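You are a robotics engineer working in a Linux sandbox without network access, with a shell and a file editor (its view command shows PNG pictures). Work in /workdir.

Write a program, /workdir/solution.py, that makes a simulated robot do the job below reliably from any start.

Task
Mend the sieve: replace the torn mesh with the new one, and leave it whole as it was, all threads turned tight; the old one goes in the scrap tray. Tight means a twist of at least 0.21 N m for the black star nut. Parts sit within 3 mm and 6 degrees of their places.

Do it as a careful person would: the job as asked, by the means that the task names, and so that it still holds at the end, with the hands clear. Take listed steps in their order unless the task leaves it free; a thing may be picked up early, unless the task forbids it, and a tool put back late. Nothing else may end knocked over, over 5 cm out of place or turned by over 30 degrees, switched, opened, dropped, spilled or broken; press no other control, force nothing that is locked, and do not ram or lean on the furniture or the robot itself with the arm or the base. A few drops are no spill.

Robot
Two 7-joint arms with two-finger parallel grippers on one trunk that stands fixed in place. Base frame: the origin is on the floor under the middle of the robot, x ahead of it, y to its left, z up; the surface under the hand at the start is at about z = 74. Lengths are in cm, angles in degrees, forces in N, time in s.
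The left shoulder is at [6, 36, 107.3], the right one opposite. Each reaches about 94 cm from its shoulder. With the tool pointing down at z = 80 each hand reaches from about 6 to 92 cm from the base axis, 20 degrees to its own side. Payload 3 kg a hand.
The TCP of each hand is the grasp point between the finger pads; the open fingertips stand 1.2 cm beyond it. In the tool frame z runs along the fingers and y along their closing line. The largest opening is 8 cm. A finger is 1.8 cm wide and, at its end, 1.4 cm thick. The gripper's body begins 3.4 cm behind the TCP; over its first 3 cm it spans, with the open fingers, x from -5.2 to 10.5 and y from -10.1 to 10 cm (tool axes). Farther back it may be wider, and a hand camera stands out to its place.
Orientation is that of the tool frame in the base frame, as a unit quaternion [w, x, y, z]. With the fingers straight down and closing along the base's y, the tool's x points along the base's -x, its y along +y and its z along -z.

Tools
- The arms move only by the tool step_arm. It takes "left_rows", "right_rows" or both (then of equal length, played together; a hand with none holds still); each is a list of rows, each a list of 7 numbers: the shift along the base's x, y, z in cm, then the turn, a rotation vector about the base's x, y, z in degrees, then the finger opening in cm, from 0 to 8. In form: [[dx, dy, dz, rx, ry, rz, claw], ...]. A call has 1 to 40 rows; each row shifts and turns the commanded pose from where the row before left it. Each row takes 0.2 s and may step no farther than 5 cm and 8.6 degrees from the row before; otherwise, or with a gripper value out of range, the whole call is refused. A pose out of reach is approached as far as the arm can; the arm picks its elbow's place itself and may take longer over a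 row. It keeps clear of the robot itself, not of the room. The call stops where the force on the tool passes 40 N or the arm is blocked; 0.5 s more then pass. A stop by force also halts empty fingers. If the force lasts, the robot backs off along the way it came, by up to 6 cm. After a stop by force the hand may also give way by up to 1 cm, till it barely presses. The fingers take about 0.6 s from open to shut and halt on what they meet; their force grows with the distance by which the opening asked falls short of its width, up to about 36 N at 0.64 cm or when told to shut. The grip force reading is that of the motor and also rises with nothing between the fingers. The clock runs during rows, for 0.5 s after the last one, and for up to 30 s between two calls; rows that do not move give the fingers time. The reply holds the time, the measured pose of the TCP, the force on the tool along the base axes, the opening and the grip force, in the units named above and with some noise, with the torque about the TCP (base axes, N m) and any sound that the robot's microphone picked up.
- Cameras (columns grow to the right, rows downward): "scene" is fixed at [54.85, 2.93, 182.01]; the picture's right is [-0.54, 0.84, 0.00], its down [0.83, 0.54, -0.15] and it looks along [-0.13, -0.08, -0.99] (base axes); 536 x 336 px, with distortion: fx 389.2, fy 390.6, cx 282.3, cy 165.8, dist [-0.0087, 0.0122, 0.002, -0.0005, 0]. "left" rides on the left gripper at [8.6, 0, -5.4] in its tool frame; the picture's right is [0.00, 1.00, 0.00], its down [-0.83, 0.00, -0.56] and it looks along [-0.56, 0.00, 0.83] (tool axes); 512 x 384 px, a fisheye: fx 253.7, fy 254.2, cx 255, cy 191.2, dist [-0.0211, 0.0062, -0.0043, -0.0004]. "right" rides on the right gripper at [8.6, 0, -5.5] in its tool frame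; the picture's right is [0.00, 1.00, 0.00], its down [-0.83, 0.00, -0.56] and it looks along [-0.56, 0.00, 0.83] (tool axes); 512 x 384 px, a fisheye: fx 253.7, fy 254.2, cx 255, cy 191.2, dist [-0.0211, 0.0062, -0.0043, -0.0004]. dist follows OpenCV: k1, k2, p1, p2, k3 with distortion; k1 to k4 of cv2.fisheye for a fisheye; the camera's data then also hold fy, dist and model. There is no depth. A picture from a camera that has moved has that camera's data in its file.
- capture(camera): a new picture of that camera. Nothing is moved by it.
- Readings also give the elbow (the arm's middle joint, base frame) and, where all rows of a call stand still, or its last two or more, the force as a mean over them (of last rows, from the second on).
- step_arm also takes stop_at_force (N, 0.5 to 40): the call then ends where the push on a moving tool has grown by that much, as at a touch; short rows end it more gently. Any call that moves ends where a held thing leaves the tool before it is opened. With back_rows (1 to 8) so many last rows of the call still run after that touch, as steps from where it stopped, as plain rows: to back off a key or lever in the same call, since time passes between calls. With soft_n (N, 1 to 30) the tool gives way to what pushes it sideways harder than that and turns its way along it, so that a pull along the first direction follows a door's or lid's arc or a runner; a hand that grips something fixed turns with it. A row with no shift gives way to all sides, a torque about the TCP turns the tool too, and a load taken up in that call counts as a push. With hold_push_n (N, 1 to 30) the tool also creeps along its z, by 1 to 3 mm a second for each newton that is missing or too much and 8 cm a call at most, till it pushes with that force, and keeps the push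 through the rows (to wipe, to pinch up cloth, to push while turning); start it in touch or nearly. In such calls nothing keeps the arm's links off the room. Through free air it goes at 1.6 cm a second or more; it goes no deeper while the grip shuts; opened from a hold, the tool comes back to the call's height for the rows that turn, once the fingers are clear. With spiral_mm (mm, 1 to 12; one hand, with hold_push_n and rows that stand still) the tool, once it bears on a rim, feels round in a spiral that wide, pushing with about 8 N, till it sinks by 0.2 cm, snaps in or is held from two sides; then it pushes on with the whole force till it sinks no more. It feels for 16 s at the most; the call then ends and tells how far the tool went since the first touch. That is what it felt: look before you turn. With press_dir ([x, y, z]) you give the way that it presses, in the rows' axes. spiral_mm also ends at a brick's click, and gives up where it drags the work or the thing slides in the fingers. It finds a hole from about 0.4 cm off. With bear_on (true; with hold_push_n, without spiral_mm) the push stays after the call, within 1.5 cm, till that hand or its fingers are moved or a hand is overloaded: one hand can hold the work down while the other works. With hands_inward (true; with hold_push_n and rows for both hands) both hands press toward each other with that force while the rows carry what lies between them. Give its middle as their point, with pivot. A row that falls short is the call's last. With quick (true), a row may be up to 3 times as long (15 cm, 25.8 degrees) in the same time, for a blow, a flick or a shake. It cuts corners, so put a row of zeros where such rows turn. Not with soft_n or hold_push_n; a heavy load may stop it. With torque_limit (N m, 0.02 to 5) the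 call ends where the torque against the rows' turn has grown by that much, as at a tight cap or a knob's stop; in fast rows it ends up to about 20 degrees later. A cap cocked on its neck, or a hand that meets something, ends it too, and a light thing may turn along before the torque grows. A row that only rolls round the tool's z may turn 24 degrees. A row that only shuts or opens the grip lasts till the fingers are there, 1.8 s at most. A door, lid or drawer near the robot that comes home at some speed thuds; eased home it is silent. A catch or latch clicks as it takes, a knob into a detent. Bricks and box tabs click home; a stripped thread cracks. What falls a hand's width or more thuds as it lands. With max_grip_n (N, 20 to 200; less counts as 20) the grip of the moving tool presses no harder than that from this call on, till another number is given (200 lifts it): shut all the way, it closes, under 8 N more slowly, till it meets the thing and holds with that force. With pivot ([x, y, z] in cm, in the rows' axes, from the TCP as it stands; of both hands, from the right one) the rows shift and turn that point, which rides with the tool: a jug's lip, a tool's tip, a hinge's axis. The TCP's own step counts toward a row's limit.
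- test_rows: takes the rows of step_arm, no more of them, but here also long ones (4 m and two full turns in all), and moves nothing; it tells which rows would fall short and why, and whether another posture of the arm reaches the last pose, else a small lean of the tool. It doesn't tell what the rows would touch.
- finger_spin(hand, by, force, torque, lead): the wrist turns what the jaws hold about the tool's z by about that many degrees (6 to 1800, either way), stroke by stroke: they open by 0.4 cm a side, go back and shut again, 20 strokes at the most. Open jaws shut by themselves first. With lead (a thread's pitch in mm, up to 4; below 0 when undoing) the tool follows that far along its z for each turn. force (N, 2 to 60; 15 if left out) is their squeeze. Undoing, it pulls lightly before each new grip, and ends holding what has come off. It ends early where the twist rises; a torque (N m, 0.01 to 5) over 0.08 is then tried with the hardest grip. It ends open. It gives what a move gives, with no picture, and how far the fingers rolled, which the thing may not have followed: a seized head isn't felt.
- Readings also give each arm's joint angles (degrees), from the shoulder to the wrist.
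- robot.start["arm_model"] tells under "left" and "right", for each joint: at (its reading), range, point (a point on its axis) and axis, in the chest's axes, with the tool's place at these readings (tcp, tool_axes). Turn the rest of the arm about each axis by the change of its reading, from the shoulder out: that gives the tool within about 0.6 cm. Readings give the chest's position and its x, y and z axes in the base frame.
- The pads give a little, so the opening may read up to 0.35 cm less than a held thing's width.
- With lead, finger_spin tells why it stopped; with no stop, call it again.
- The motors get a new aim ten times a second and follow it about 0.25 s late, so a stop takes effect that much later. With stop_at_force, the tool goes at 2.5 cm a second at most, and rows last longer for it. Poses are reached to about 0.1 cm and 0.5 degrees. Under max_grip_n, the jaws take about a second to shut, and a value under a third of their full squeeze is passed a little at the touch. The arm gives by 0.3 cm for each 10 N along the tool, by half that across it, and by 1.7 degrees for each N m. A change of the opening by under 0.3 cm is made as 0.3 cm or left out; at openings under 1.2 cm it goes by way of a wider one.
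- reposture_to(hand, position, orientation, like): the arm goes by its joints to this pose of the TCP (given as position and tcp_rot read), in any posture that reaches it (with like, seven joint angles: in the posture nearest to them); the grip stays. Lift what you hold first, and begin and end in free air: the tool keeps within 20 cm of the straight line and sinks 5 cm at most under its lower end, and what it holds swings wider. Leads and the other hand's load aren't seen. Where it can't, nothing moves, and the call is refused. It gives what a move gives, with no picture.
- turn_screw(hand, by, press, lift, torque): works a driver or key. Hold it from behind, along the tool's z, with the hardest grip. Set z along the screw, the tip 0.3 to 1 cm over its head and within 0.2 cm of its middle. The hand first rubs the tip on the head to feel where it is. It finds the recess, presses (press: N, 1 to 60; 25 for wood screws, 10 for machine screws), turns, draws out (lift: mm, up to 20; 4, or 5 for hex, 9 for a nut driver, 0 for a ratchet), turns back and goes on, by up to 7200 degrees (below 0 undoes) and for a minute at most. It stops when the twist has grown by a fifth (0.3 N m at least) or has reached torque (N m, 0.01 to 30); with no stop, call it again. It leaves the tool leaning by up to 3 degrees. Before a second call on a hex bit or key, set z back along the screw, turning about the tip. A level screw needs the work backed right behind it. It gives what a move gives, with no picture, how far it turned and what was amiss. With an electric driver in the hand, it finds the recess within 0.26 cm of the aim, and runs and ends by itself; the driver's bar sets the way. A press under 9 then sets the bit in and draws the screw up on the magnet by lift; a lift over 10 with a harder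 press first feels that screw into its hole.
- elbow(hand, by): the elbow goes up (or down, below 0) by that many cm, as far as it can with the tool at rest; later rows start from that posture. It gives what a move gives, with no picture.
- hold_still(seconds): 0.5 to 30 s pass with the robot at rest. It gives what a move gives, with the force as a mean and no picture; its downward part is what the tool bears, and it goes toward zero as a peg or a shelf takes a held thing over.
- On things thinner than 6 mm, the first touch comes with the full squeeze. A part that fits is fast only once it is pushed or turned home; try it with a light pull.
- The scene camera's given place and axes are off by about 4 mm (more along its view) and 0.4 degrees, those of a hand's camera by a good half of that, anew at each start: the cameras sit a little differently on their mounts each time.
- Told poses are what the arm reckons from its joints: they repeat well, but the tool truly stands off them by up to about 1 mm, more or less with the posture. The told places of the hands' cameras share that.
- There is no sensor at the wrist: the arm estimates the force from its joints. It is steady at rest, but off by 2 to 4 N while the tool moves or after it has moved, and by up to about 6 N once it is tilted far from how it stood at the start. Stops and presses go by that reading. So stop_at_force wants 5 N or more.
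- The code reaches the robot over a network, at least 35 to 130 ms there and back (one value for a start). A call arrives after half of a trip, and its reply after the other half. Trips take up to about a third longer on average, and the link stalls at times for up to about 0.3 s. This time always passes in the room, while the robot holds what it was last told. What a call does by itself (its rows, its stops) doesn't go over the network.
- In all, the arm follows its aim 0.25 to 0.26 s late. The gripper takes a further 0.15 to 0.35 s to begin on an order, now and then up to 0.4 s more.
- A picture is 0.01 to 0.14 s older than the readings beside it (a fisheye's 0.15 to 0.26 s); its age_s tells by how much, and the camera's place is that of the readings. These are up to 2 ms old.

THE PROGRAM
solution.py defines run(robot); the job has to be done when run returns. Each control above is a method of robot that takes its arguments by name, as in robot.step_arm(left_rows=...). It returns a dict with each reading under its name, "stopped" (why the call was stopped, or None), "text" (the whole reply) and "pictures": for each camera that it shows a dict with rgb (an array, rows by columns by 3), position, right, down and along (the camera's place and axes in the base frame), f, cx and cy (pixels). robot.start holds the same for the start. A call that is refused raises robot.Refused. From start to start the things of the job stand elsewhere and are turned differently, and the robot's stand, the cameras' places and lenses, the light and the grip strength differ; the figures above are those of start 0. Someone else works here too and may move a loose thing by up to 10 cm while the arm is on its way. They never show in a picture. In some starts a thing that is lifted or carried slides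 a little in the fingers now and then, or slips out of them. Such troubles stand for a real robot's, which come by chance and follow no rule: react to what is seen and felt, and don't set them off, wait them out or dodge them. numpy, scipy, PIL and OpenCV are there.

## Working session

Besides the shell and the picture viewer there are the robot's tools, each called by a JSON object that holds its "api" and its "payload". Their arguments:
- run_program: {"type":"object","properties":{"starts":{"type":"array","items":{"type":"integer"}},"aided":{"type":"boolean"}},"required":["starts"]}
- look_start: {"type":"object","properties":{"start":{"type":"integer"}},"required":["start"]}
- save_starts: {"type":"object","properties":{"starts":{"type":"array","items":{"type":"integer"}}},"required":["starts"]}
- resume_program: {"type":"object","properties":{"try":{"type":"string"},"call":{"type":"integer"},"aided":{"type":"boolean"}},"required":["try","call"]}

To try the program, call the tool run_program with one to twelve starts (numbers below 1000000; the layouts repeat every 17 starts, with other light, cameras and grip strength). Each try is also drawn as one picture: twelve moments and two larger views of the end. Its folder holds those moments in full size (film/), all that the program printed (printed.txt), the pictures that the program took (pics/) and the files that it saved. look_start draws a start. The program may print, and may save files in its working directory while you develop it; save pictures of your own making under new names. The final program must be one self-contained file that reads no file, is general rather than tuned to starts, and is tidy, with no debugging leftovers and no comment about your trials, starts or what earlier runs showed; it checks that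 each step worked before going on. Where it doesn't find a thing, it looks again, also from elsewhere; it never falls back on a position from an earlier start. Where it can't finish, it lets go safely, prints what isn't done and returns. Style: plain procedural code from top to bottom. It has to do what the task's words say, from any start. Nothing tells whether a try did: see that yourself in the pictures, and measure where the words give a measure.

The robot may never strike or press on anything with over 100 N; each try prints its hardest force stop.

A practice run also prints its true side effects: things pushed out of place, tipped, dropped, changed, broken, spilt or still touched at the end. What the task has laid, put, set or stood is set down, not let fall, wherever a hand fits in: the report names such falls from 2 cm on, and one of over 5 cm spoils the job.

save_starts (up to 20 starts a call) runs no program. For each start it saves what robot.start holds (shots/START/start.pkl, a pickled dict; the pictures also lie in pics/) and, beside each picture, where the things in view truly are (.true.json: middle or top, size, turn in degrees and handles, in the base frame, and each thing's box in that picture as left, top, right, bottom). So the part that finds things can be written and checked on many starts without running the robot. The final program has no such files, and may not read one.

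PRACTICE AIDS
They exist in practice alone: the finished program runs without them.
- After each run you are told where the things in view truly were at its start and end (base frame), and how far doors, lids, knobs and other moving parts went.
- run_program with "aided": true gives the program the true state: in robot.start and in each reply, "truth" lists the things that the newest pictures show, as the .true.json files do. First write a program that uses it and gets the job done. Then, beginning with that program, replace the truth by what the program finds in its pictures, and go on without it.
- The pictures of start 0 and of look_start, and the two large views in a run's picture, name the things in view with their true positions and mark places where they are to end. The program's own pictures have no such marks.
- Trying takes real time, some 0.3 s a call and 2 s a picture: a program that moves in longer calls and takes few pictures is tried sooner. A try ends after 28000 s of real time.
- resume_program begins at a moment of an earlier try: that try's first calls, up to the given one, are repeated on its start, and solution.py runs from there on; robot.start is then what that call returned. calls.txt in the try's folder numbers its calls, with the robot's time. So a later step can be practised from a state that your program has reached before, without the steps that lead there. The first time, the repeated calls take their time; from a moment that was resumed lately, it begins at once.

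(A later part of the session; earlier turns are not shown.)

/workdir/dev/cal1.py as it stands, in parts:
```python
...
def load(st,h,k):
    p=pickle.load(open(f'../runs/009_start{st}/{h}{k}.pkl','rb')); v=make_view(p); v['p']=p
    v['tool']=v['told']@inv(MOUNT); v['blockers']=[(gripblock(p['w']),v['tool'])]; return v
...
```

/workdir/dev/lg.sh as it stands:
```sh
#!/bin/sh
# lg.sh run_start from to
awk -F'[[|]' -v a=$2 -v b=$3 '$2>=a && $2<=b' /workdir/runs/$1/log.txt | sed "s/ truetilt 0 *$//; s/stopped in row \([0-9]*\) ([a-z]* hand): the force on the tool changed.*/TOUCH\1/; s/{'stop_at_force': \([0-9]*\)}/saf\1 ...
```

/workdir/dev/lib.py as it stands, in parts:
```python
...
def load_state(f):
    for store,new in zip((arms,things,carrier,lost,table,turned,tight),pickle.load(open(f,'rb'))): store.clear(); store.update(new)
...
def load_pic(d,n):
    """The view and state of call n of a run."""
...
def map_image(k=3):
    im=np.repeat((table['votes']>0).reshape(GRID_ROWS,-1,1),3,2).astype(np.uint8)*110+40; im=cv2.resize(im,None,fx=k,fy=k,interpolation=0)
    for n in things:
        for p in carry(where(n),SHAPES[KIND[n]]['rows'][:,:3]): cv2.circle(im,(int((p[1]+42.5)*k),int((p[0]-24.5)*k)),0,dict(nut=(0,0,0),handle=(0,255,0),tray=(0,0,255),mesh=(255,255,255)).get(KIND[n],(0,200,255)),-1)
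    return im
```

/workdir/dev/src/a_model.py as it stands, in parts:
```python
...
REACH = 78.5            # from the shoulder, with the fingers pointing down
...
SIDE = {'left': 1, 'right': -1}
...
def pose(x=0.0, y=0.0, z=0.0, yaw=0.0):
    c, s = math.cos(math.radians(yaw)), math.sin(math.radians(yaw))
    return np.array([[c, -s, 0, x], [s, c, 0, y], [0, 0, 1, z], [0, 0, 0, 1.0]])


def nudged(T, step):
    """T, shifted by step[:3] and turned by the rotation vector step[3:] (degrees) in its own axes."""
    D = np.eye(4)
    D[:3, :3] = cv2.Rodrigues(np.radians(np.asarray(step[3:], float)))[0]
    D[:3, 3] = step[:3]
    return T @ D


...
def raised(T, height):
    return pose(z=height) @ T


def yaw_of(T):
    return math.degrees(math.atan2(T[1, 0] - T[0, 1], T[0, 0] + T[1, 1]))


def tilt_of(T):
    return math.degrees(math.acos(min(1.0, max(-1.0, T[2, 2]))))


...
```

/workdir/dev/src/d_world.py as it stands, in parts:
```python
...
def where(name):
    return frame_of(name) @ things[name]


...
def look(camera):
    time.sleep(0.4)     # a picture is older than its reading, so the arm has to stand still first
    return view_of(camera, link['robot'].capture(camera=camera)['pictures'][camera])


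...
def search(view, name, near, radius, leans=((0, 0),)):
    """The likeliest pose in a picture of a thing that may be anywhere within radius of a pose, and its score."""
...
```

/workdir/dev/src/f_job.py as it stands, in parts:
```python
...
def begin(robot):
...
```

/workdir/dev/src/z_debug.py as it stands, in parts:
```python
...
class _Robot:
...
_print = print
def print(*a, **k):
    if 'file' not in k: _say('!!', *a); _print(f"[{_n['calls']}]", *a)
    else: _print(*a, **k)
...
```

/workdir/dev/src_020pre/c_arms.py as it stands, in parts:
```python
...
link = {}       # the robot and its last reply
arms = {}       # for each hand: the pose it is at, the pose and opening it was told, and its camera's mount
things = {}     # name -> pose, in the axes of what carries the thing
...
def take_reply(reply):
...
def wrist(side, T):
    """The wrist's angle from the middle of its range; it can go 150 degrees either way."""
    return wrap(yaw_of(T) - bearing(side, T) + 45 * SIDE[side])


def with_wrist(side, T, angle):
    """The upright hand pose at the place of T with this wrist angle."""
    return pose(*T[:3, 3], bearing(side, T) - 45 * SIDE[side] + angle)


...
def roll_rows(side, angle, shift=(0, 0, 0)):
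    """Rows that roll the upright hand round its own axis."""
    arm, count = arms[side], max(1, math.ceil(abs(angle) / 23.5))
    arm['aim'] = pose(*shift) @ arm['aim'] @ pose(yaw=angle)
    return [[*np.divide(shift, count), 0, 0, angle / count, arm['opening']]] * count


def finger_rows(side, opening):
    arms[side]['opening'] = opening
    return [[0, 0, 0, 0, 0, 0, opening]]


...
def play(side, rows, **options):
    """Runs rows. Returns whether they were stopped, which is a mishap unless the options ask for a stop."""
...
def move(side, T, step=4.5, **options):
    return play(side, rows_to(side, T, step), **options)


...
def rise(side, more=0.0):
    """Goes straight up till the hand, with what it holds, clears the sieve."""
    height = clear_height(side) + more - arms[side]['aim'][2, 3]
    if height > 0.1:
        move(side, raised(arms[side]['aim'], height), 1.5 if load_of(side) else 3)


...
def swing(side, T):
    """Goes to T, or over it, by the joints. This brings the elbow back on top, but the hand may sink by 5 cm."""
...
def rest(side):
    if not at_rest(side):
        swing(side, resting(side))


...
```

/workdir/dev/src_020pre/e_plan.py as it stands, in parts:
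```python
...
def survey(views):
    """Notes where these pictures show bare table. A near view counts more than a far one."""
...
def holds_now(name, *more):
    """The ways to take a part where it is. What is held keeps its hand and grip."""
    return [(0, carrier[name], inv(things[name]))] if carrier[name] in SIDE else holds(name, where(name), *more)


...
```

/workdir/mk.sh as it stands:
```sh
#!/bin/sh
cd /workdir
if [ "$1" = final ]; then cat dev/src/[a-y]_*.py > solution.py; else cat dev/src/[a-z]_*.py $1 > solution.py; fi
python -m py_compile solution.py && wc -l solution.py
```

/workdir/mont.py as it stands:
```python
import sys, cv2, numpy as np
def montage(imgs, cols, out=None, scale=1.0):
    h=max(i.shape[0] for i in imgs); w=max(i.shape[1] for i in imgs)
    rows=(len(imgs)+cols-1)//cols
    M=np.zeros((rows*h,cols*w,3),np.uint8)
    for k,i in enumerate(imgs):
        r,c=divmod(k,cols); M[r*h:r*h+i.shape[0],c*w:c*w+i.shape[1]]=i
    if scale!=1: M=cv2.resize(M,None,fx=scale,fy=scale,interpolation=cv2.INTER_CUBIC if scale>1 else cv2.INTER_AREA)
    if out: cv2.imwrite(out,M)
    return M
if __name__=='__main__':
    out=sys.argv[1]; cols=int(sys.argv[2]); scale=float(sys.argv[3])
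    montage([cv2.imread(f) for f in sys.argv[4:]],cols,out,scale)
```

View /workdir/view/a.png

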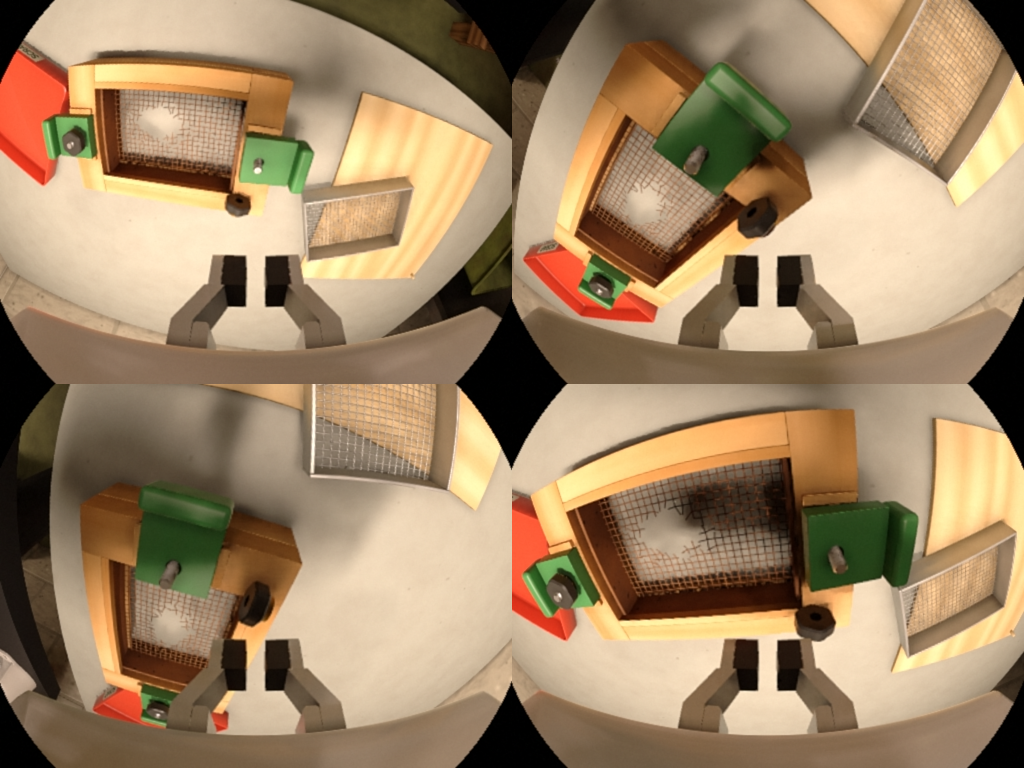

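View /workdir/runs/020_start13/film.png

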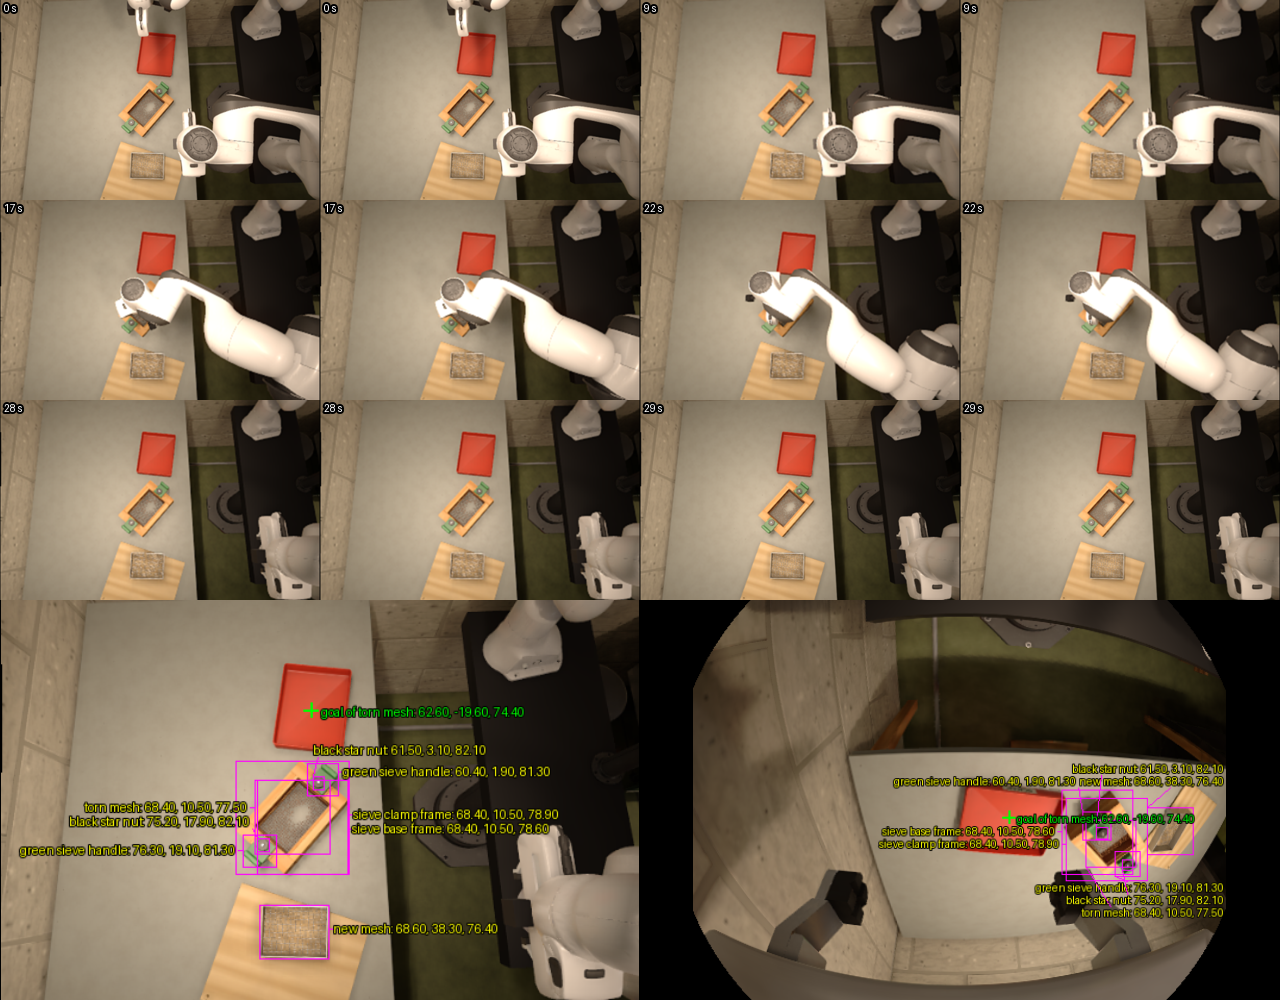

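```bash
cd /workdir && ls runs | sed 's/_start/ /' | awk '{a[$1]=a[$1]" "$2} END{for(k in a) print k":"a[k]}' | sort | tail -8; cat > dev/t12.py <<'EOF'
exec(open('/workdir/dev/lib.py').read())
link['mishaps']=0
d='/workdir/runs/020_start13'
vs=[load_pic(d,n) for n in (5,8,11)]
th=dict(things); load_state(d+'/state0000.pkl'); things.update(th)
survey(vs)
pickle.dump((arms, things, carrier, lost, table, turned, tight),open('/workdir/dev/state13.pkl','wb'))
k=6; im=map_image(k)
for s in SIDE: cv2.circle(im,(int((36*SIDE[s]+42.5)*k),int((6-24.5)*k)),int(REACH*k),(255,0,0),1)
cv2.imwrite('view/a.png',im)
for w in holds_now('clamp frame'): print(round(w[0],1),w[1],(where('clamp frame')@w[2])[:2,3],wrist(w[1],where('clamp frame')@w[2]))
EOF
python dev/t12.py
```

```text
013: 0
014: 1 13 14 5
015: 16 2 3 4 7 8
016: 16
017: 10 11 16 2 3 4 6 9
018: 10
019: 1 10 11 12 16 3 6 9
020: 1 10 11 13 2 5 6 8
3.8 left [73.14  6.14] 115.97053780751025
3.6 left [73.14  6.14] -64.02946219248975
0.5 left [63.34 15.28] 111.86111275390294
14.4 right [63.34 15.28] -39.8122608586462
0.8 left [63.34 15.28] -68.13888724609704
18.3 right [63.34 15.28] 140.1877391413538
```

View /workdir/view/a.png

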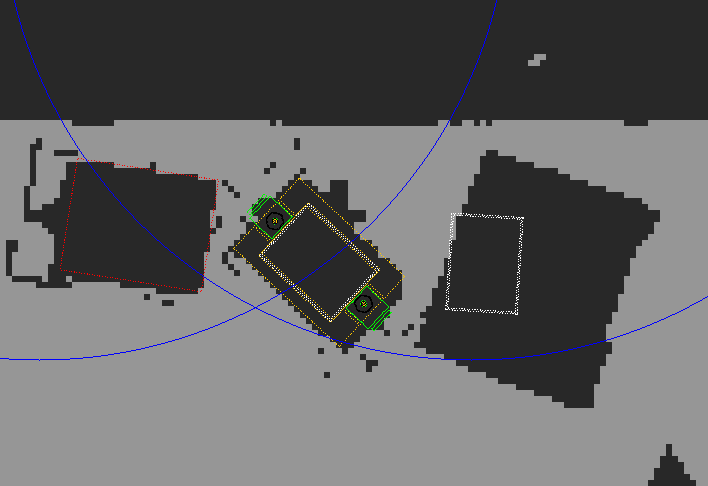

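```bash
cd /workdir && for f in runs/01[3-9]*/log.txt runs/020*/log.txt; do n=$(grep -c 'slipped' $f); e=$(tail -1 $f | cut -c1-14); echo "$f $n $e"; grep -B2 'slipped' $f | grep -v 'see\|load' | sed 's/aim (.*) F/F/' | cut -c1-150; done 2>/dev/null | grep -v '^--' | head -90; cat dev/x2.py
```

```text
runs/014_start1/log.txt 1 [258|422s] END
[166|309s]   step r n1 [53.42, 1.49, 82.05] F[-0.1, -2.7, 0.2] w4.94 j3 27.1  
[167|310s]   step r n4 [53.4, 1.48, 86.82] F[0.2, -1.8, 0.3] w1.2 j3 32.6  stopped in row 4 (right hand): the held thing left the tool; the commanded 
[167|310s] !! Trying again: the second handle slipped out of the fingers
runs/014_start13/log.txt 0 [245|429s] END
runs/014_start14/log.txt 0 [232|390s] END
runs/014_start5/log.txt 0 [224|365s] END
runs/015_start16/log.txt 0 [141|263s] END
runs/015_start2/log.txt 0 [255|421s] END
runs/015_start3/log.txt 1 [260|426s] END
[189|340s]   step l n1 [61.89, 45.63, 77.8] F[0.9, -1.2, 0.6] w0.23 j3 45.2  
[190|341s]   step l n7 [61.86, 45.62, 82.41] F[1.7, 0.7, -0.3] w0.0 j3 51.2  stopped in row 4 (left hand): the held thing left the tool; the commanded
[190|341s] !! Trying again: the new mesh slipped out of the fingers
runs/015_start4/log.txt 0 [200|365s] END
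runs/015_start7/log.txt 0 [264|437s] END
runs/015_start8/log.txt 0 [300|473s] END
runs/016_start16/log.txt 0 [0|0s]   searc
runs/017_start10/log.txt 0 [123|250s] END
runs/017_start11/log.txt 1 [180|370s] END
[171|331s]   step l n1 [49.01, 15.4, 80.15] F[-0.4, -4.1, 2.0] w2.56 j3 -34.6  
[172|332s]   step l n5 [49.02, 15.43, 85.11] F[1.1, -1.0, -0.3] w0.0 j3 -44.8  stopped in row 4 (left hand): the held thing left the tool; the command
[172|332s] !! Trying again: the clamp frame slipped out of the fingers
runs/017_start16/log.txt 0 [265|461s] END
runs/017_start2/log.txt 0 [575|854s] END
runs/017_start3/log.txt 2 [439|716s] END
[172|330s]   step l n1 [56.74, 11.97, 78.99] F[-0.3, -2.1, -1.7] w0.23 j3 -19.2  
[173|331s]   step l n6 [56.76, 11.91, 84.85] F[1.0, 0.0, -0.4] w0.0 j3 -22.6  stopped in row 5 (left hand): the held thing left the tool; the commande
[173|331s] !! Trying again: the torn mesh slipped out of the fingers
[211|378s]   step l n1 [70.63, 49.23, 77.92] F[-0.2, -0.3, -1.0] w0.23 j3 -14.3  
[212|379s]   step l n7 [70.64, 49.3, 86.36] F[0.2, -1.0, -0.1] w0.0 j3 -17.5  stopped in row 7 (left hand): the held thing left the tool; the commande
[212|379s] !! Trying again: the new mesh slipped out of the fingers
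runs/017_start4/log.txt 0 [555|822s] END
runs/017_start6/log.txt 1 [290|523s] END
[210|391s]   step l n1 [71.16, 17.85, 76.65] F[-0.8, 1.9, 2.4] w2.57 j3 12.7  
[211|394s]   step l n7 [71.2, 17.81, 87.13] F[0.0, 0.8, 1.1] w0.0 j3 15.4  stopped in row 7 (left hand): the held thing left the tool; the commanded p
[211|394s] !! Trying again: the clamp frame slipped out of the fingers
runs/017_start9/log.txt 1 [424|710s] END
[204|380s]   step l n1 [55.09, 43.83, 77.94] F[1.7, 1.4, -1.8] w0.22 j3 -20.6  
[205|382s]   step l n7 [55.09, 43.78, 85.8] F[-0.5, 0.5, 0.0] w0.0 j3 -29.0  stopped in row 6 (left hand): the held thing left the tool; the commanded
[205|382s] !! Trying again: the new mesh slipped out of the fingers
runs/018_start10/log.txt 0 [40|117s]   re
runs/019_start1/log.txt 1 [775|1126s] EN
[215|373s]   step l n1 [66.69, 41.64, 77.94] F[-0.4, -1.2, 0.8] w0.22 j3 26.3  
[216|374s]   step l n7 [66.68, 41.67, 84.6] F[0.5, -1.2, -0.9] w0.0 j3 30.9  stopped in row 5 (left hand): the held thing left the tool; the commanded
[216|374s] !! Trying again: the new mesh slipped out of the fingers
runs/019_start10/log.txt 0 [289|495s] END
runs/019_start11/log.txt 1 [643|950s] END
[236|394s]   step l n1 [70.82, 22.5, 76.63] F[0.9, -2.4, 0.3] w2.56 j3 -15.4  
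[237|397s]   step l n8 [70.81, 22.47, 87.11] F[1.1, -1.1, 0.5] w0.0 j3 -17.8  stopped in row 8 (left hand): the held thing left the tool; the commande
[237|397s] !! Trying again: the clamp frame slipped out of the fingers
runs/019_start12/log.txt 0 [579|838s] END
runs/019_start16/log.txt 0 [587|848s] END
runs/019_start3/log.txt 1 [659|957s] END
[233|394s]   step l n1 [78.09, 18.98, 76.62] F[-0.4, -0.4, 0.3] w2.56 j3 -1.5  
[234|396s]   step l n8 [78.11, 19.0, 87.02] F[0.9, -0.5, 0.1] w0.0 j3 -1.3  stopped in row 8 (left hand): the held thing left the tool; the commanded 
[234|396s] !! Trying again: the clamp frame slipped out of the fingers
runs/019_start6/log.txt 1 [779|1114s] EN
[212|379s]   step l n1 [59.93, 51.46, 77.91] F[-2.0, 1.2, 1.0] w0.22 j3 -4.4  
[213|382s]   step l n7 [59.91, 51.38, 87.7] F[-1.3, 0.0, -0.2] w0.0 j3 -5.4  stopped in row 7 (left hand): the held thing left the tool; the commanded
[213|382s] !! Trying again: the new mesh slipped out of the fingers
runs/019_start9/log.txt 1 [624|960s] END
[235|412s]   step l n1 [79.53, 9.89, 76.57] F[-4.0, 1.2, 9.1] w2.56 j3 2.4  
[236|413s]   step l n7 [79.51, 9.92, 82.04] F[2.0, 2.1, -1.6] w0.0 j3 2.7  stopped in row 4 (left hand): the held thing left the tool; the commanded p
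[236|413s] !! Trying again: the clamp frame slipped out of the fingers
runs/020_start1/log.txt 0 [623|852s] END
runs/020_start10/log.txt 1 [133|232s] END
[88|157s] STEP take_off first nut
[89|159s]   step l n4 [46.64, 23.91, 90.58] F[0.1, 0.7, -0.8] w0.0 j3 -72.9  stopped in row 4 (left hand): the held thing left the tool; the commanded
[89|159s] !! Trying again: the first nut slipped out of the fingers
runs/020_start11/log.txt 0 [675|936s] END
runs/020_start13/log.txt 0 [13|29s] END {
runs/020_start2/log.txt 0 [626|861s] END
runs/020_start5/log.txt 1 [726|988s] END
[256|399s]   step l n1 [71.37, 15.0, 76.66] F[-0.1, -0.4, 1.1] w2.55 j3 -22.7  
[257|400s]   step l n7 [71.4, 15.04, 81.63] F[0.7, 0.2, -0.2] w0.0 j3 -25.4  stopped in row 4 (left hand): the held thing left the tool; the commanded
[257|400s] !! Trying again: the clamp frame slipped out of the fingers
runs/020_start6/log.txt 0 [597|881s] END
runs/020_start8/log.txt 0 [647|907s] END
def run(robot):
    robot = _Robot(robot); begin(robot)
    def rep(tag, side):
        r = link['reply']; _print(tag, f"t{r['t']:.1f}", r[side+'_position'], round(yaw_of(arms[side]['at']),1), round(tilt_of(arms[side]['at']),1), r[side+'_joint angles'], r[side+'_elbow'], r['stopped'])
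    def rp(side, T):
        x, y, z, w = Rotation.from_matrix(T[:3, :3] @ np.diag([-1, 1, -1])).as_quat()
        like = [-bearing(side, T), 10, 0, 120, 0, 57, wrist(side, T) - 45 * SIDE[side]]
        try:
            take_reply(robot.reposture_to(hand=side, position=T[:3, 3].tolist(), orientation=[w, x, y, z], like=like))
            arms[side]['aim'] = arms[side]['at']
        except robot.Refused as e: _print('refused', e)
        rep('rp', side)
    rep('start', 'left')
    rp('right', resting('right')); _print(link['reply']['text'])
    move('left', with_wrist('left', pose(47, 3, 88), -70)); rep('m', 'left')
    for k in range(5):
        play('left', roll_rows('left', 210)); rep('+', 'left'); play('left', roll_rows('left', -210)); rep('-', 'left')
    rp('left', arms['left']['aim'])
    for k in range(4):
        play('left', roll_rows('left', -70)); rep('+', 'left'); play('left', roll_rows('left', 70)); rep('-', 'left')
    rp('left', arms['left']['aim'])
    for p, a in (((35, -5, 88), 0), ((32, 5, 88), 100), ((45, -25, 88), -140), ((80, 20, 88), 140), ((36, 40, 88), -140), ((60, 75, 88), 140)):
        try: move('left', with_wrist('left', pose(*p), a))
        except Mishap as e: _print(e)
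        rep('m', 'left'); rp('left', with_wrist('left', pose(*p), a))
    rp('left', resting('left'))
    rp('right', with_wrist('right', pose(43, 8, 92), 30))
    rp('right', resting('right'))
    rp('right', with_wrist('right', pose(65, -25, 92), -130))
    rp('right', resting('right'))
    rp('left', with_wrist('left', pose(65, 5, 92), -130))
```

```bash
cd /workdir && python - <<'EOF'
exec(open('/workdir/dev/lib.py').read())
d='/workdir/runs/020_start10'
ims=[]
for n,(x,y) in ((98,(238,204)),(101,(245,218)),(109,(256,220)),(124,(303,238))):
    v=load_pic(d,n); im=(255*(v['rgb'][:,:,::-1]/255)**0.5).astype(np.uint8)[y-32:y+32,x-32:x+32]
    ims.append(cv2.resize(im,None,fx=5,fy=5,interpolation=cv2.INTER_CUBIC))
cv2.imwrite('view/a.png',np.hstack(ims))
print([x for x in v['truth'] if 'nut' in x['name'] or 'board' in x['name']])
for s in range(17):
    t=json.load(open(glob.glob(f'shots/{s}/pics/*scene.true.json')[0])); t=t['things'] if isinstance(t,dict) else t
    print(s,[(x['name'][:10],x['centre'][:2],x['yaw'],x['size'] if 'board' in x['name'] else '') for x in t if 'centre' in x and x['name'] in('sieve base frame','scrap tray','mesh board','new mesh')])
EOF
```

```text
[{'name': 'black star nut', 'centre': [52.6, 23.4, 81.3], 'size': [3.0, 3.0, 1.6], 'yaw': 87.0, 'tilt': 90, 'foot_top_z': [79.3, 83.2]}, {'name': 'black star nut', 'centre': [48.7, 3.9, 82.1], 'size': [3.0, 3.0, 1.6], 'yaw': -84.0, 'tilt': 0, 'foot_top_z': [81.3, 82.9]}, {'name': 'mesh board', 'centre': [52.4, 50.5, 75.1], 'size': [28.5, 34.0, 2.3], 'yaw': -83.0, 'tilt': 0, 'foot_top_z': [74.0, 76.3]}]
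0 [('sieve base', [64.5, 6.7], -91.0, ''), ('new mesh', [51.5, 35.4], -163.0, ''), ('scrap tray', [48.0, -24.1], -89.0, ''), ('mesh board', [54.9, 46.5], -74.0, [28.5, 34.0, 2.3])]
1 [('sieve base', [58.6, 12.6], -112.0, ''), ('new mesh', [64.6, 47.1], -148.0, ''), ('scrap tray', [54.0, -16.6], -100.0, ''), ('mesh board', [57.7, 46.4], -103.0, [28.5, 34.0, 2.3])]
2 [('sieve base', [62.9, 16.9], -93.0, ''), ('new mesh', [63.8, 43.0], -10.0, ''), ('scrap tray', [63.1, -18.0], -121.0, ''), ('mesh board', [62.3, 52.8], -104.0, [28.5, 34.0, 2.3])]
3 [('sieve base', [62.5, 15.4], -63.0, ''), ('new mesh', [59.7, 51.1], -148.0, ''), ('scrap tray', [59.7, -17.8], -70.0, ''), ('mesh board', [63.9, 52.9], -82.0, [28.5, 34.0, 2.3])]
4 [('sieve base', [54.4, 5.7], -90.0, ''), ('new mesh', [50.0, 33.4], -132.0, ''), ('mesh board', [55.2, 40.3], -86.0, [28.5, 34.0, 2.3]), ('scrap tray', [48.0, -21.5], -85.0, '')]
5 [('sieve base', [55.5, 15.3], -68.0, ''), ('new mesh', [53.3, 44.3], -89.0, ''), ('scrap tray', [62.5, -16.1], -114.0, ''), ('mesh board', [61.3, 46.6], -94.0, [28.5, 34.0, 2.3])]
6 [('sieve base', [56.4, 16.5], -61.0, ''), ('new mesh', [54.3, 53.3], -97.0, ''), ('scrap tray', [51.8, -12.0], -89.0, ''), ('mesh board', [55.4, 51.9], -93.0, [28.5, 34.0, 2.3])]
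7 [('sieve base', [59.8, 17.8], -44.0, ''), ('new mesh', [63.7, 51.8], 94.0, ''), ('scrap tray', [63.5, -16.0], -103.0, ''), ('mesh board', [59.2, 48.4], -89.0, [28.5, 34.0, 2.3])]
8 [('sieve base', [66.5, 13.2], -110.0, ''), ('new mesh', [65.7, 48.9], 173.0, ''), ('scrap tray', [65.0, -17.8], -90.0, ''), ('mesh board', [60.5, 46.6], -93.0, [28.5, 34.0, 2.3])]
9 [('sieve base', [62.6, 11.6], -73.0, ''), ('new mesh', [59.7, 47.4], -62.0, ''), ('scrap tray', [53.8, -20.6], -99.0, ''), ('mesh board', [60.2, 44.8], -93.0, [28.5, 34.0, 2.3])]
10 [('sieve base', [47.6, 14.4], -85.0, ''), ('new mesh', [54.4, 41.6], 115.0, ''), ('scrap tray', [48.3, -15.6], -113.0, ''), ('mesh board', [52.4, 50.5], -83.0, [28.5, 34.0, 2.3])]
11 [('sieve base', [56.1, 18.3], -69.0, ''), ('new mesh', [52.1, 58.6], -161.0, ''), ('scrap tray', [52.3, -16.5], -89.0, ''), ('mesh board', [51.8, 52.7], -84.0, [28.5, 34.0, 2.3])]
12 [('sieve base', [54.9, 13.3], -75.0, ''), ('new mesh', [55.6, 44.1], -67.0, ''), ('scrap tray', [60.9, -20.0], -86.0, '')]
13 [('sieve base', [68.4, 10.5], -133.0, ''), ('new mesh', [68.6, 38.3], -3.0, ''), ('scrap tray', [62.6, -19.6], -98.0, ''), ('mesh board', [70.9, 45.6], -110.0, [28.5, 34.0, 2.3])]
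14 [('sieve base', [70.2, 5.0], -128.0, ''), ('new mesh', [58.0, 32.9], -52.0, ''), ('scrap tray', [62.7, -23.2], -89.0, ''), ('mesh board', [59.4, 36.6], -87.0, [28.5, 34.0, 2.3])]
15 [('sieve base', [61.7, 15.3], -64.0, ''), ('new mesh', [72.6, 46.5], 61.0, ''), ('scrap tray', [63.7, -13.5], -94.0, '')]
16 [('sieve base', [50.4, 4.8], -114.0, ''), ('new mesh', [53.2, 44.9], -55.0, ''), ('scrap tray', [57.6, -27.1], -111.0, ''), ('mesh board', [56.9, 43.4], -95.0, [28.5, 34.0, 2.3])]
```

View /workdir/view/a.png

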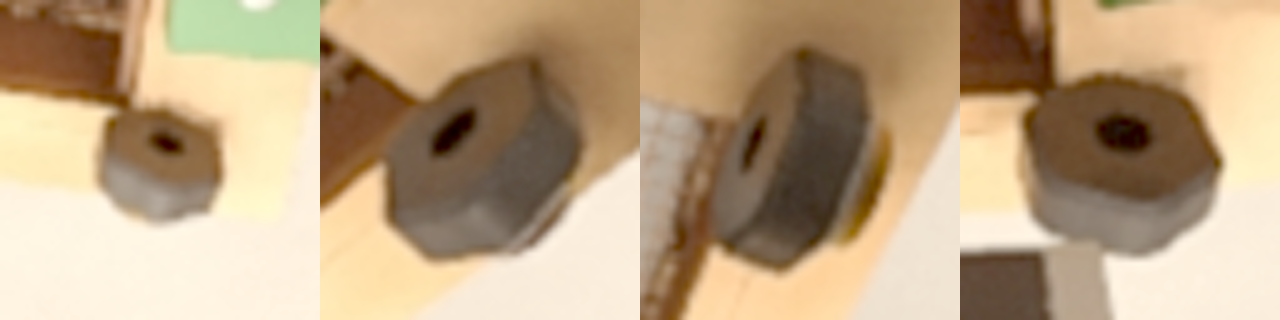

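```bash
cd /workdir && ls dev; cat > dev/x3.py <<'EOF'
def _restore(robot, f):
    link.update(robot=robot, mishaps=0)
    s = _pk.load(open(f, 'rb'))
    if isinstance(s, dict):
        for store, k in ((arms, 'arms'), (things, 'things'), (carrier, 'carrier'), (lost, 'lost')): store.clear(); store.update(s[k])
    else:
        for store, new in zip((arms, things, carrier, lost, table, turned, tight), s): store.clear(); store.update(new)
    take_reply(robot.start)
    for arm in arms.values(): arm['aim'] = arm['at']
def rep(tag, side='left'):
    r = link['reply']; _print(tag, f"t{r['t']:.1f}", r[side+'_position'], round(yaw_of(arms[side]['at']),1), round(tilt_of(arms[side]['at']),1), r[side+'_joint angles'], r[side+'_elbow'], r[side+'_force'], (r['stopped'] or '')[:70])
EOF
cat dev/x3.py > dev/x4.py; cat >> dev/x4.py <<'EOF'
def run(robot):
    robot = _Robot(robot); _restore(robot, '/workdir/runs/020_start6/s0373.pkl')
    arms['left']['opening'] = 0.0
    rep('start')
    take_reply(robot.step_arm(left_rows=[[0, 0, -0.008, 0, 0, -23.33, 0]] * 9)); rep('9')
    for k in range(3):
        take_reply(robot.step_arm(left_rows=[[0, 0, -0.008, 0, 0, -23.33, 0]])); rep('1')
    arms['left']['aim'] = arms['left']['at']
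    play('left', finger_rows('left', 3.6)); move('left', raised(arms['left']['aim'], 1.9))
    play('left', roll_rows('left', 280)); rep('back')
    take_reply(robot.elbow(hand='left', by=10)); rep('elbow'); _print(link['reply']['text'][:600])
    arms['left']['aim'] = arms['left']['at']
    for k in range(5):
        play('left', roll_rows('left', -280)); rep('-')
        play('left', roll_rows('left', 280)); rep('+')
        take_reply(robot.elbow(hand='left', by=10)); rep('elbow')
    rise('left')
    for lean in (30, 45, 60, 75, -20, -30, -45):
        T = nudged(pose(58, -2, 92, 180 if lean > 0 else 0) if False else pose(76, 20, 90, 0 if lean < 0 else 180), [0, 0, 0, 0, lean, 0])
        try:
            move('left', pose(76, 20, 92, yaw_of(arms['left']['aim']))); move('left', pose(76, 20, 92, 0 if lean < 0 else 170))
        except Mishap as e: _print(e)
        rep(f'lean {lean}')
        break
EOF
./mk.sh dev/x4.py
```

```text
D.json
base.py
cal1.py
cam.py
col1.py
dims.py
dims2.py
dims3.py
e1.py
e10.py
e11.py
e2.py
e3.py
e4.py
e5.py
e6.py
e7.py
e8.py
e9.py
ed.py
lg.sh
lib.py
show.py
src
src_017
src_020pre
state13.pkl
sum.py
t1.py
t10.py
t11.py
t12.py
t2.py
t3.py
t4.py
t5.py
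t6.py
t7.py
t8.py
t9.py
v0.py
x1.py
x2.py
1532 solution.py
```

{"api": "resume_program", "payload": {"try": "020_start6", "call": 375, "aided": true}}

```text
start 6: the program ran to its end; ended at 645 s after 26 calls; force stops 0; side effects: none; picture: runs/021_start6/film.png
truly, at the start (base frame, cm): sieve base frame middle [56.4, 16.5, 78.6], turned -61.0 degrees; new mesh middle [54.3, 53.3, 76.4], turned -97.0 degrees; sieve clamp frame middle [56.4, 16.5, 78.9], turned -61.0 degrees; green sieve handle middle [50.9, 26.7, 81.3], turned 119.0 degrees; green sieve handle middle [62.0, 6.2, 81.3], turned -61.0 degrees; black star nut middle [51.6, 25.3, 82.1], turned -61.0 degrees; black star nut middle [61.3, 7.6, 82.1], turned -61.0 degrees; torn mesh middle [56.4, 16.5, 77.5], turned -61.0 degrees; scrap tray top [51.8, -12.0, 74.4], turned -89.0 degrees; scrap tray middle [51.8, -12.0, 75.7], turned -89.0 degrees; mesh board middle [55.4, 51.9, 75.1], turned -93.0 degrees
truly, at the end (base frame, cm): sieve base frame middle [56.1, 16.8, 78.6], turned -62.0 degrees; new mesh middle [56.2, 16.7, 77.5], turned -62.0 degrees; sieve clamp frame middle [56.1, 16.8, 78.9], turned -62.0 degrees; green sieve handle middle [50.5, 27.2, 81.3], turned 118.0 degrees; green sieve handle middle [61.7, 6.4, 81.3], turned -62.0 degrees; black star nut middle [51.3, 25.7, 82.2], turned 121.0 degrees; black star nut middle [36.9, -0.8, 74.8], turned -163.0 degrees; torn mesh middle [51.8, -11.8, 75.9], turned -89.0 degrees; scrap tray top [51.8, -12.0, 74.4], turned -89.0 degrees; mesh board middle [55.4, 51.9, 75.1], turned -93.0 degrees; scrap tray middle [51.8, -12.0, 75.7], turned -89.0 degrees
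3, 0.03]
left_gripper_width: 3.6
left_grip_force: 0.0
left_joint angles: [-10.3, 11.4, 21.6, 144.3, -8.9, 25.3, 101.1]
left_elbow: [20.1, 35.53, 136.79]
left hand out of reach, approached as far as the arm can: row 1
right_position: [30.95, -31.96, 119.94]
right_tcp_rot: [-0.004, -0.001, 1.0, 0.0]
right_force: [0.0, -0.2, 0.4]
right_wrist_torque: [0.01, -0.02, -0.07]
right_gripper_width: 8.0
right_grip_force: 0.1
right_joint angles: [8.7, -56.1
- t603.2 [51.29, 25.77, 84.86] 161.6 0.7 [-60.4, 31.7, 67.5, 140.9, -52.3, 37.5, -149.4] [22.22, 48.99, 132.5] [-1.5, -0.3, 0.4] 
+ t606.3 [51.31, 25.71, 84.89] 82.5 0.3 [-9.8, 11.4, 21.2, 144.2, -8.8, 25.4, 101.3] [20.1, 35.41, 136.81] [-1.4, -0.5, 1.3] 
elbow t607.2 [51.31, 25.7, 84.89] 82.1 0.4 [-9.9, 11.4, 21.3, 144.2, -8.7, 25.4, 101.0] [20.1, 35.41, 136.81] [-1.4, -0.5, 1.1] 
- t610.3 [51.34, 25.74, 84.89] 161.7 0.7 [-60.1, 31.3, 67.2, 140.8, -51.9, 37.3, -149.5] [22.1, 48.81, 132.6] [-0.3, -0.4, -0.1] 
+ t613.3 [51.32, 25.71, 84.89] 82.7 0.6 [-10.1, 11.4, 21.5, 144.4, -8.6, 25.0, 101.4] [20.1, 35.52, 136.8] [-1.2, -0.8, 0.6] 
elbow t614.2 [51.32, 25.72, 84.87] 82.1 0.5 [-10.3, 11.4, 21.6, 144.4, -8.7, 25.0, 100.9] [20.1, 35.52, 136.8] [-1.4, -1.0, 0.6] 
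- t617.2 [51.3, 25.6, 84.89] 161.7 0.5 [-59.5, 30.7, 66.8, 140.9, -50.7, 36.9, -150.1] [22.11, 48.39, 132.8] [0.2, -0.5, 0.8] 
+ t620.3 [51.3, 25.69, 84.91] 82.5 0.3 [-9.9, 11.4, 21.3, 144.3, -9.0, 25.3, 101.7] [20.09, 35.4, 136.78] [-1.7, 0.8, 2.0] 
elbow t621.2 [51.3, 25.69, 84.91] 82.0 0.3 [-10.0, 11.4, 21.4, 144.3, -9.1, 25.3, 101.2] [20.09, 35.4, 136.78] [-1.7, 0.5, 1.6] 
- t624.2 [51.3, 25.66, 84.89] 161.6 0.8 [-59.1, 30.0, 66.4, 141.1, -50.7, 36.4, -150.0] [22.1, 48.11, 133.02] [-0.8, 0.7, 0.8] 
+ t627.2 [51.37, 25.72, 84.88] 82.9 0.4 [-9.6, 11.4, 21.0, 144.2, -8.6, 25.4, 101.6] [20.11, 35.4, 136.71] [0.0, -0.3, 1.6] 
elbow t628.2 [51.35, 25.7, 84.86] 82.3 0.4 [-9.7, 11.5, 21.1, 144.2, -8.7, 25.4, 101.1] [20.11, 35.4, 136.71] [-0.1, -0.2, 1.6] 
- t631.2 [51.29, 25.64, 84.9] 161.8 0.5 [-58.9, 30.0, 66.3, 141.0, -50.3, 36.7, -150.2] [22.11, 48.11, 133.01] [0.6, -0.6, 2.2] 
+ t634.2 [51.33, 25.67, 84.9] 82.8 0.4 [-9.9, 11.4, 21.3, 144.3, -8.7, 25.2, 101.7] [20.12, 35.4, 136.79] [-0.3, 0.8, 1.4] 
elbow t635.1 [51.31, 25.68, 84.89] 82.1 0.4 [-10.1, 11.4, 21.4, 144.3, -8.8, 25.2, 101.2] [20.12, 35.4, 136.79] [-0.5, 0.8, 1.3] 
lean 30 t645.4 [75.92, 19.97, 91.94] 169.8 0.1 [-28.2, 58.2, 60.6, 81.1, -51.8, 70.8, -152.6] [34.99, 43.41, 120.5] [-1.1, -1.0, 2.0]
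```

```bash
cd /workdir && head -12 runs/021_start6/printed.txt | cut -c1-220; python - <<'EOF'
import pickle
s=pickle.load(open('shots/6/start.pkl','rb'))
for side in ('left','right'):
    m=s['arm_model'][side]
    print(side,[j['range'] for j in (m['joints'] if isinstance(m,dict) and 'joints' in m else m)])
EOF
grep -h 'j3' runs/020_start{2,8,11}/log.txt | grep ' n1[0-9] ' | awk '{for(i=1;i<=NF;i++) if($i=="j3") print int($(i+1)/10)*10}' | sort -n | uniq -c | tr '\n' ';'
```

```text
start t589.3 [51.29, 25.66, 83.09] 82.3 0.4 [-5.2, 14.1, 16.4, 144.0, -9.2, 22.7, 101.6] [21.49, 35.1, 136.0] [-0.1, 0.6, 2.6] 
9 t591.8 [51.28, 25.72, 83.0] -127.9 0.8 [-45.7, 24.6, 53.0, 141.5, -43.5, 29.9, -84.0] [23.12, 43.99, 134.02] [-0.4, 1.4, 1.0] 
1 t592.6 [51.26, 25.72, 82.99] -151.1 0.6 [-49.6, 27.1, 56.5, 141.1, -47.3, 31.6, -104.8] [23.18, 45.61, 133.31] [-1.2, 0.1, 0.6] 
1 t593.4 [51.24, 25.74, 82.98] -174.5 0.6 [-53.1, 29.9, 59.6, 140.7, -51.5, 33.6, -125.6] [23.3, 47.21, 132.6] [-1.3, 0.8, 1.9] 
1 t594.2 [51.27, 25.75, 82.98] 161.9 0.6 [-56.2, 33.0, 62.5, 140.2, -55.3, 36.0, -147.0] [23.39, 48.9, 131.69] [-0.3, -0.4, 0.5] 
back t599.3 [51.32, 25.74, 84.92] 82.6 0.4 [-10.1, 11.4, 21.5, 144.3, -8.9, 25.3, 101.6] [20.11, 35.41, 136.81] [-1.5, 0.9, 1.3] 
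elbow t600.2 [51.32, 25.73, 84.92] 82.1 0.4 [-10.3, 11.4, 21.6, 144.3, -8.9, 25.3, 101.1] [20.1, 35.53, 136.79] [-1.3, 0.4, 0.7] 
t: 600.2
left_position: [51.32, 25.73, 84.92]
left_tcp_rot: [-0.002, -0.657, 0.754, -0.003]
left_force: [-1.3, 0.4, 0.7]
left_wrist_torque: [-0.05, -0.03, 0.03]
      3 -50;     19 -40;     21 -30;     28 -20;     30 -10;     57 0;     31 10;     32 20;     12 30;     12 40;      8 50;Traceback (most recent call last):
  File "<stdin>", line 5, in <module>
TypeError: string indices must be integers, not 'str'
```

```bash
cd /workdir && python - <<'EOF'
import glob,re
for d in sorted(glob.glob('runs/019*')+glob.glob('runs/020*')):
    step='';out=[]
    for l in open(d+'/log.txt'):
        if 'STEP' in l: step=l.split('STEP ')[1].strip()
        m=re.search(r'repo (.) .* w([\d.]+) ',l)
        if m and not (7<float(m[2])): out.append((step,m[1],m[2]))
    print(d[5:],[o for o in out if (('nut' in o[0] and 2.5<float(o[2])<3.1) or ('handle' in o[0] and 4.6<float(o[2])<5.2) or ('clamp' in o[0] and 2.3<float(o[2])<2.7) or ('mesh' in o[0] and 0.1<float(o[2])<.5))])
EOF
dev/lg.sh 020_start2 0 700 | grep STEP; cat dev/x3.py > dev/x4.py; cat >> dev/x4.py <<'EOF'
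def run(robot):
    robot = _Robot(robot); begin(robot); rest('right')
    s = 'left'
    spot = (42, 2)
    for opening in (4.0,):
      for lean in (0, 30, 40, 50, 60, 70, -20, -30, -40, -50):
        T = pose(*spot, 92, 90 + 180 * (lean < 0)) if False else pose(*spot, 92, -40 if lean > 0 else 130)
        try:
            arms[s]['opening'] = opening
            swing(s, T)
            L = nudged(T, [0, 0, 0, 0, -lean, 0])
            move(s, L); rep(f'lean {lean} z={L[:3,2].round(2)} x={L[:3,0].round(2)}')
            move(s, raised(L, -8)); move(s, raised(L, -17.5), 0.5, stop_at_force=7); rep('   touch')
            move(s, raised(arms[s]['aim'], 10)); move(s, T)
        except (Mishap, robot.Refused) as e: _print(e)
EOF
./mk.sh dev/x4.py; python - <<'EOF'
exec(open('/workdir/dev/lib.py').read())
ims=[]
for s in (2,8,5,11):
    load_state(sorted(glob.glob(f'runs/020_start{s}/state*.pkl'))[1]); ims.append(map_image(4))
montage(ims,2,'view/a.png')
EOF
```

```text
019_start1 []
019_start10 [('take_off first nut', 'l', '2.88'), ('take_off first handle', 'l', '4.96')]
019_start11 [('take_off first nut', 'l', '2.92'), ('take_off second nut', 'l', '2.92')]
019_start12 [('take_off second nut', 'l', '2.89')]
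019_start16 [('take_off first nut', 'l', '2.85')]
019_start3 [('take_off first nut', 'l', '2.89')]
019_start6 [('take_off first nut', 'l', '2.85'), ('take_off second nut', 'l', '2.91')]
019_start9 [('take_off second nut', 'l', '2.8')]
020_start1 [('take_off second nut', 'l', '2.9')]
020_start10 []
020_start11 [('take_off first nut', 'l', '2.92'), ('take_off second nut', 'l', '2.92')]
020_start13 []
020_start2 []
020_start5 [('take_off first nut', 'l', '2.73')]
020_start6 [('take_off first nut', 'l', '2.73'), ('take_off second nut', 'l', '2.82')]
020_start8 []
[0|0s] STEP look_round
[11|23s] STEP unscrew first nut
[77|147s] STEP take_off first nut
[85|157s] STEP unscrew second nut
[157|284s] STEP take_off second nut
[165|293s] STEP take_off first handle
[186|322s] STEP take_off second handle
[204|344s] STEP take_off clamp
[221|364s] STEP scrap torn mesh
[240|386s] STEP put_on new mesh
[264|413s] STEP put_on clamp
[288|440s] STEP put_on first handle
[309|466s] STEP put_on second handle
[329|490s] STEP put_on first nut
[349|512s] STEP tighten first nut
[474|671s] STEP put_on second nut
[497|698s] STEP tighten second nut
[616|846s] STEP inspect
1523 solution.py
```

View /workdir/view/a.png

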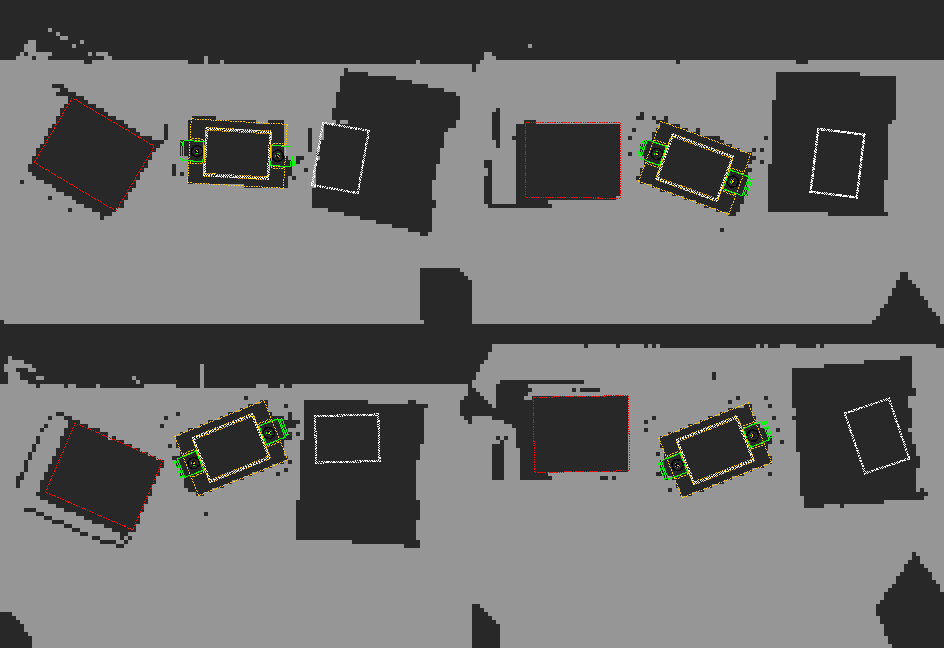

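```bash
cd /workdir && cat dev/x3.py > dev/x4.py; cat >> dev/x4.py <<'EOF'
def run(robot):
    robot = _Robot(robot); begin(robot); rest('right')
    s = 'left'
    P = pose(78, 20, 92)
    arms[s]['opening'] = 4.0
    for lean in (0, -20, -30, -40, -50, -60, 30, 40, 50, 60, 70):
        T = with_wrist(s, P, -135 if lean > 0 else 45)
        try:
            if lean in (0, 30): swing(s, T)
            L = nudged(T, [0, 0, 0, 0, lean, 0])
            move(s, L); rep(f'lean {lean} z={L[:3,2].round(2)}')
            move(s, raised(L, -6)); move(s, raised(L, -17.5), 0.5, stop_at_force=7); rep('   touch')
            if lean in (-40, 50): look('scene'); look('right')
            move(s, raised(arms[s]['aim'], 8)); move(s, T)
        except (Mishap, robot.Refused) as e: _print(e)
EOF
./mk.sh dev/x4.py
```

```text
1523 solution.py
```

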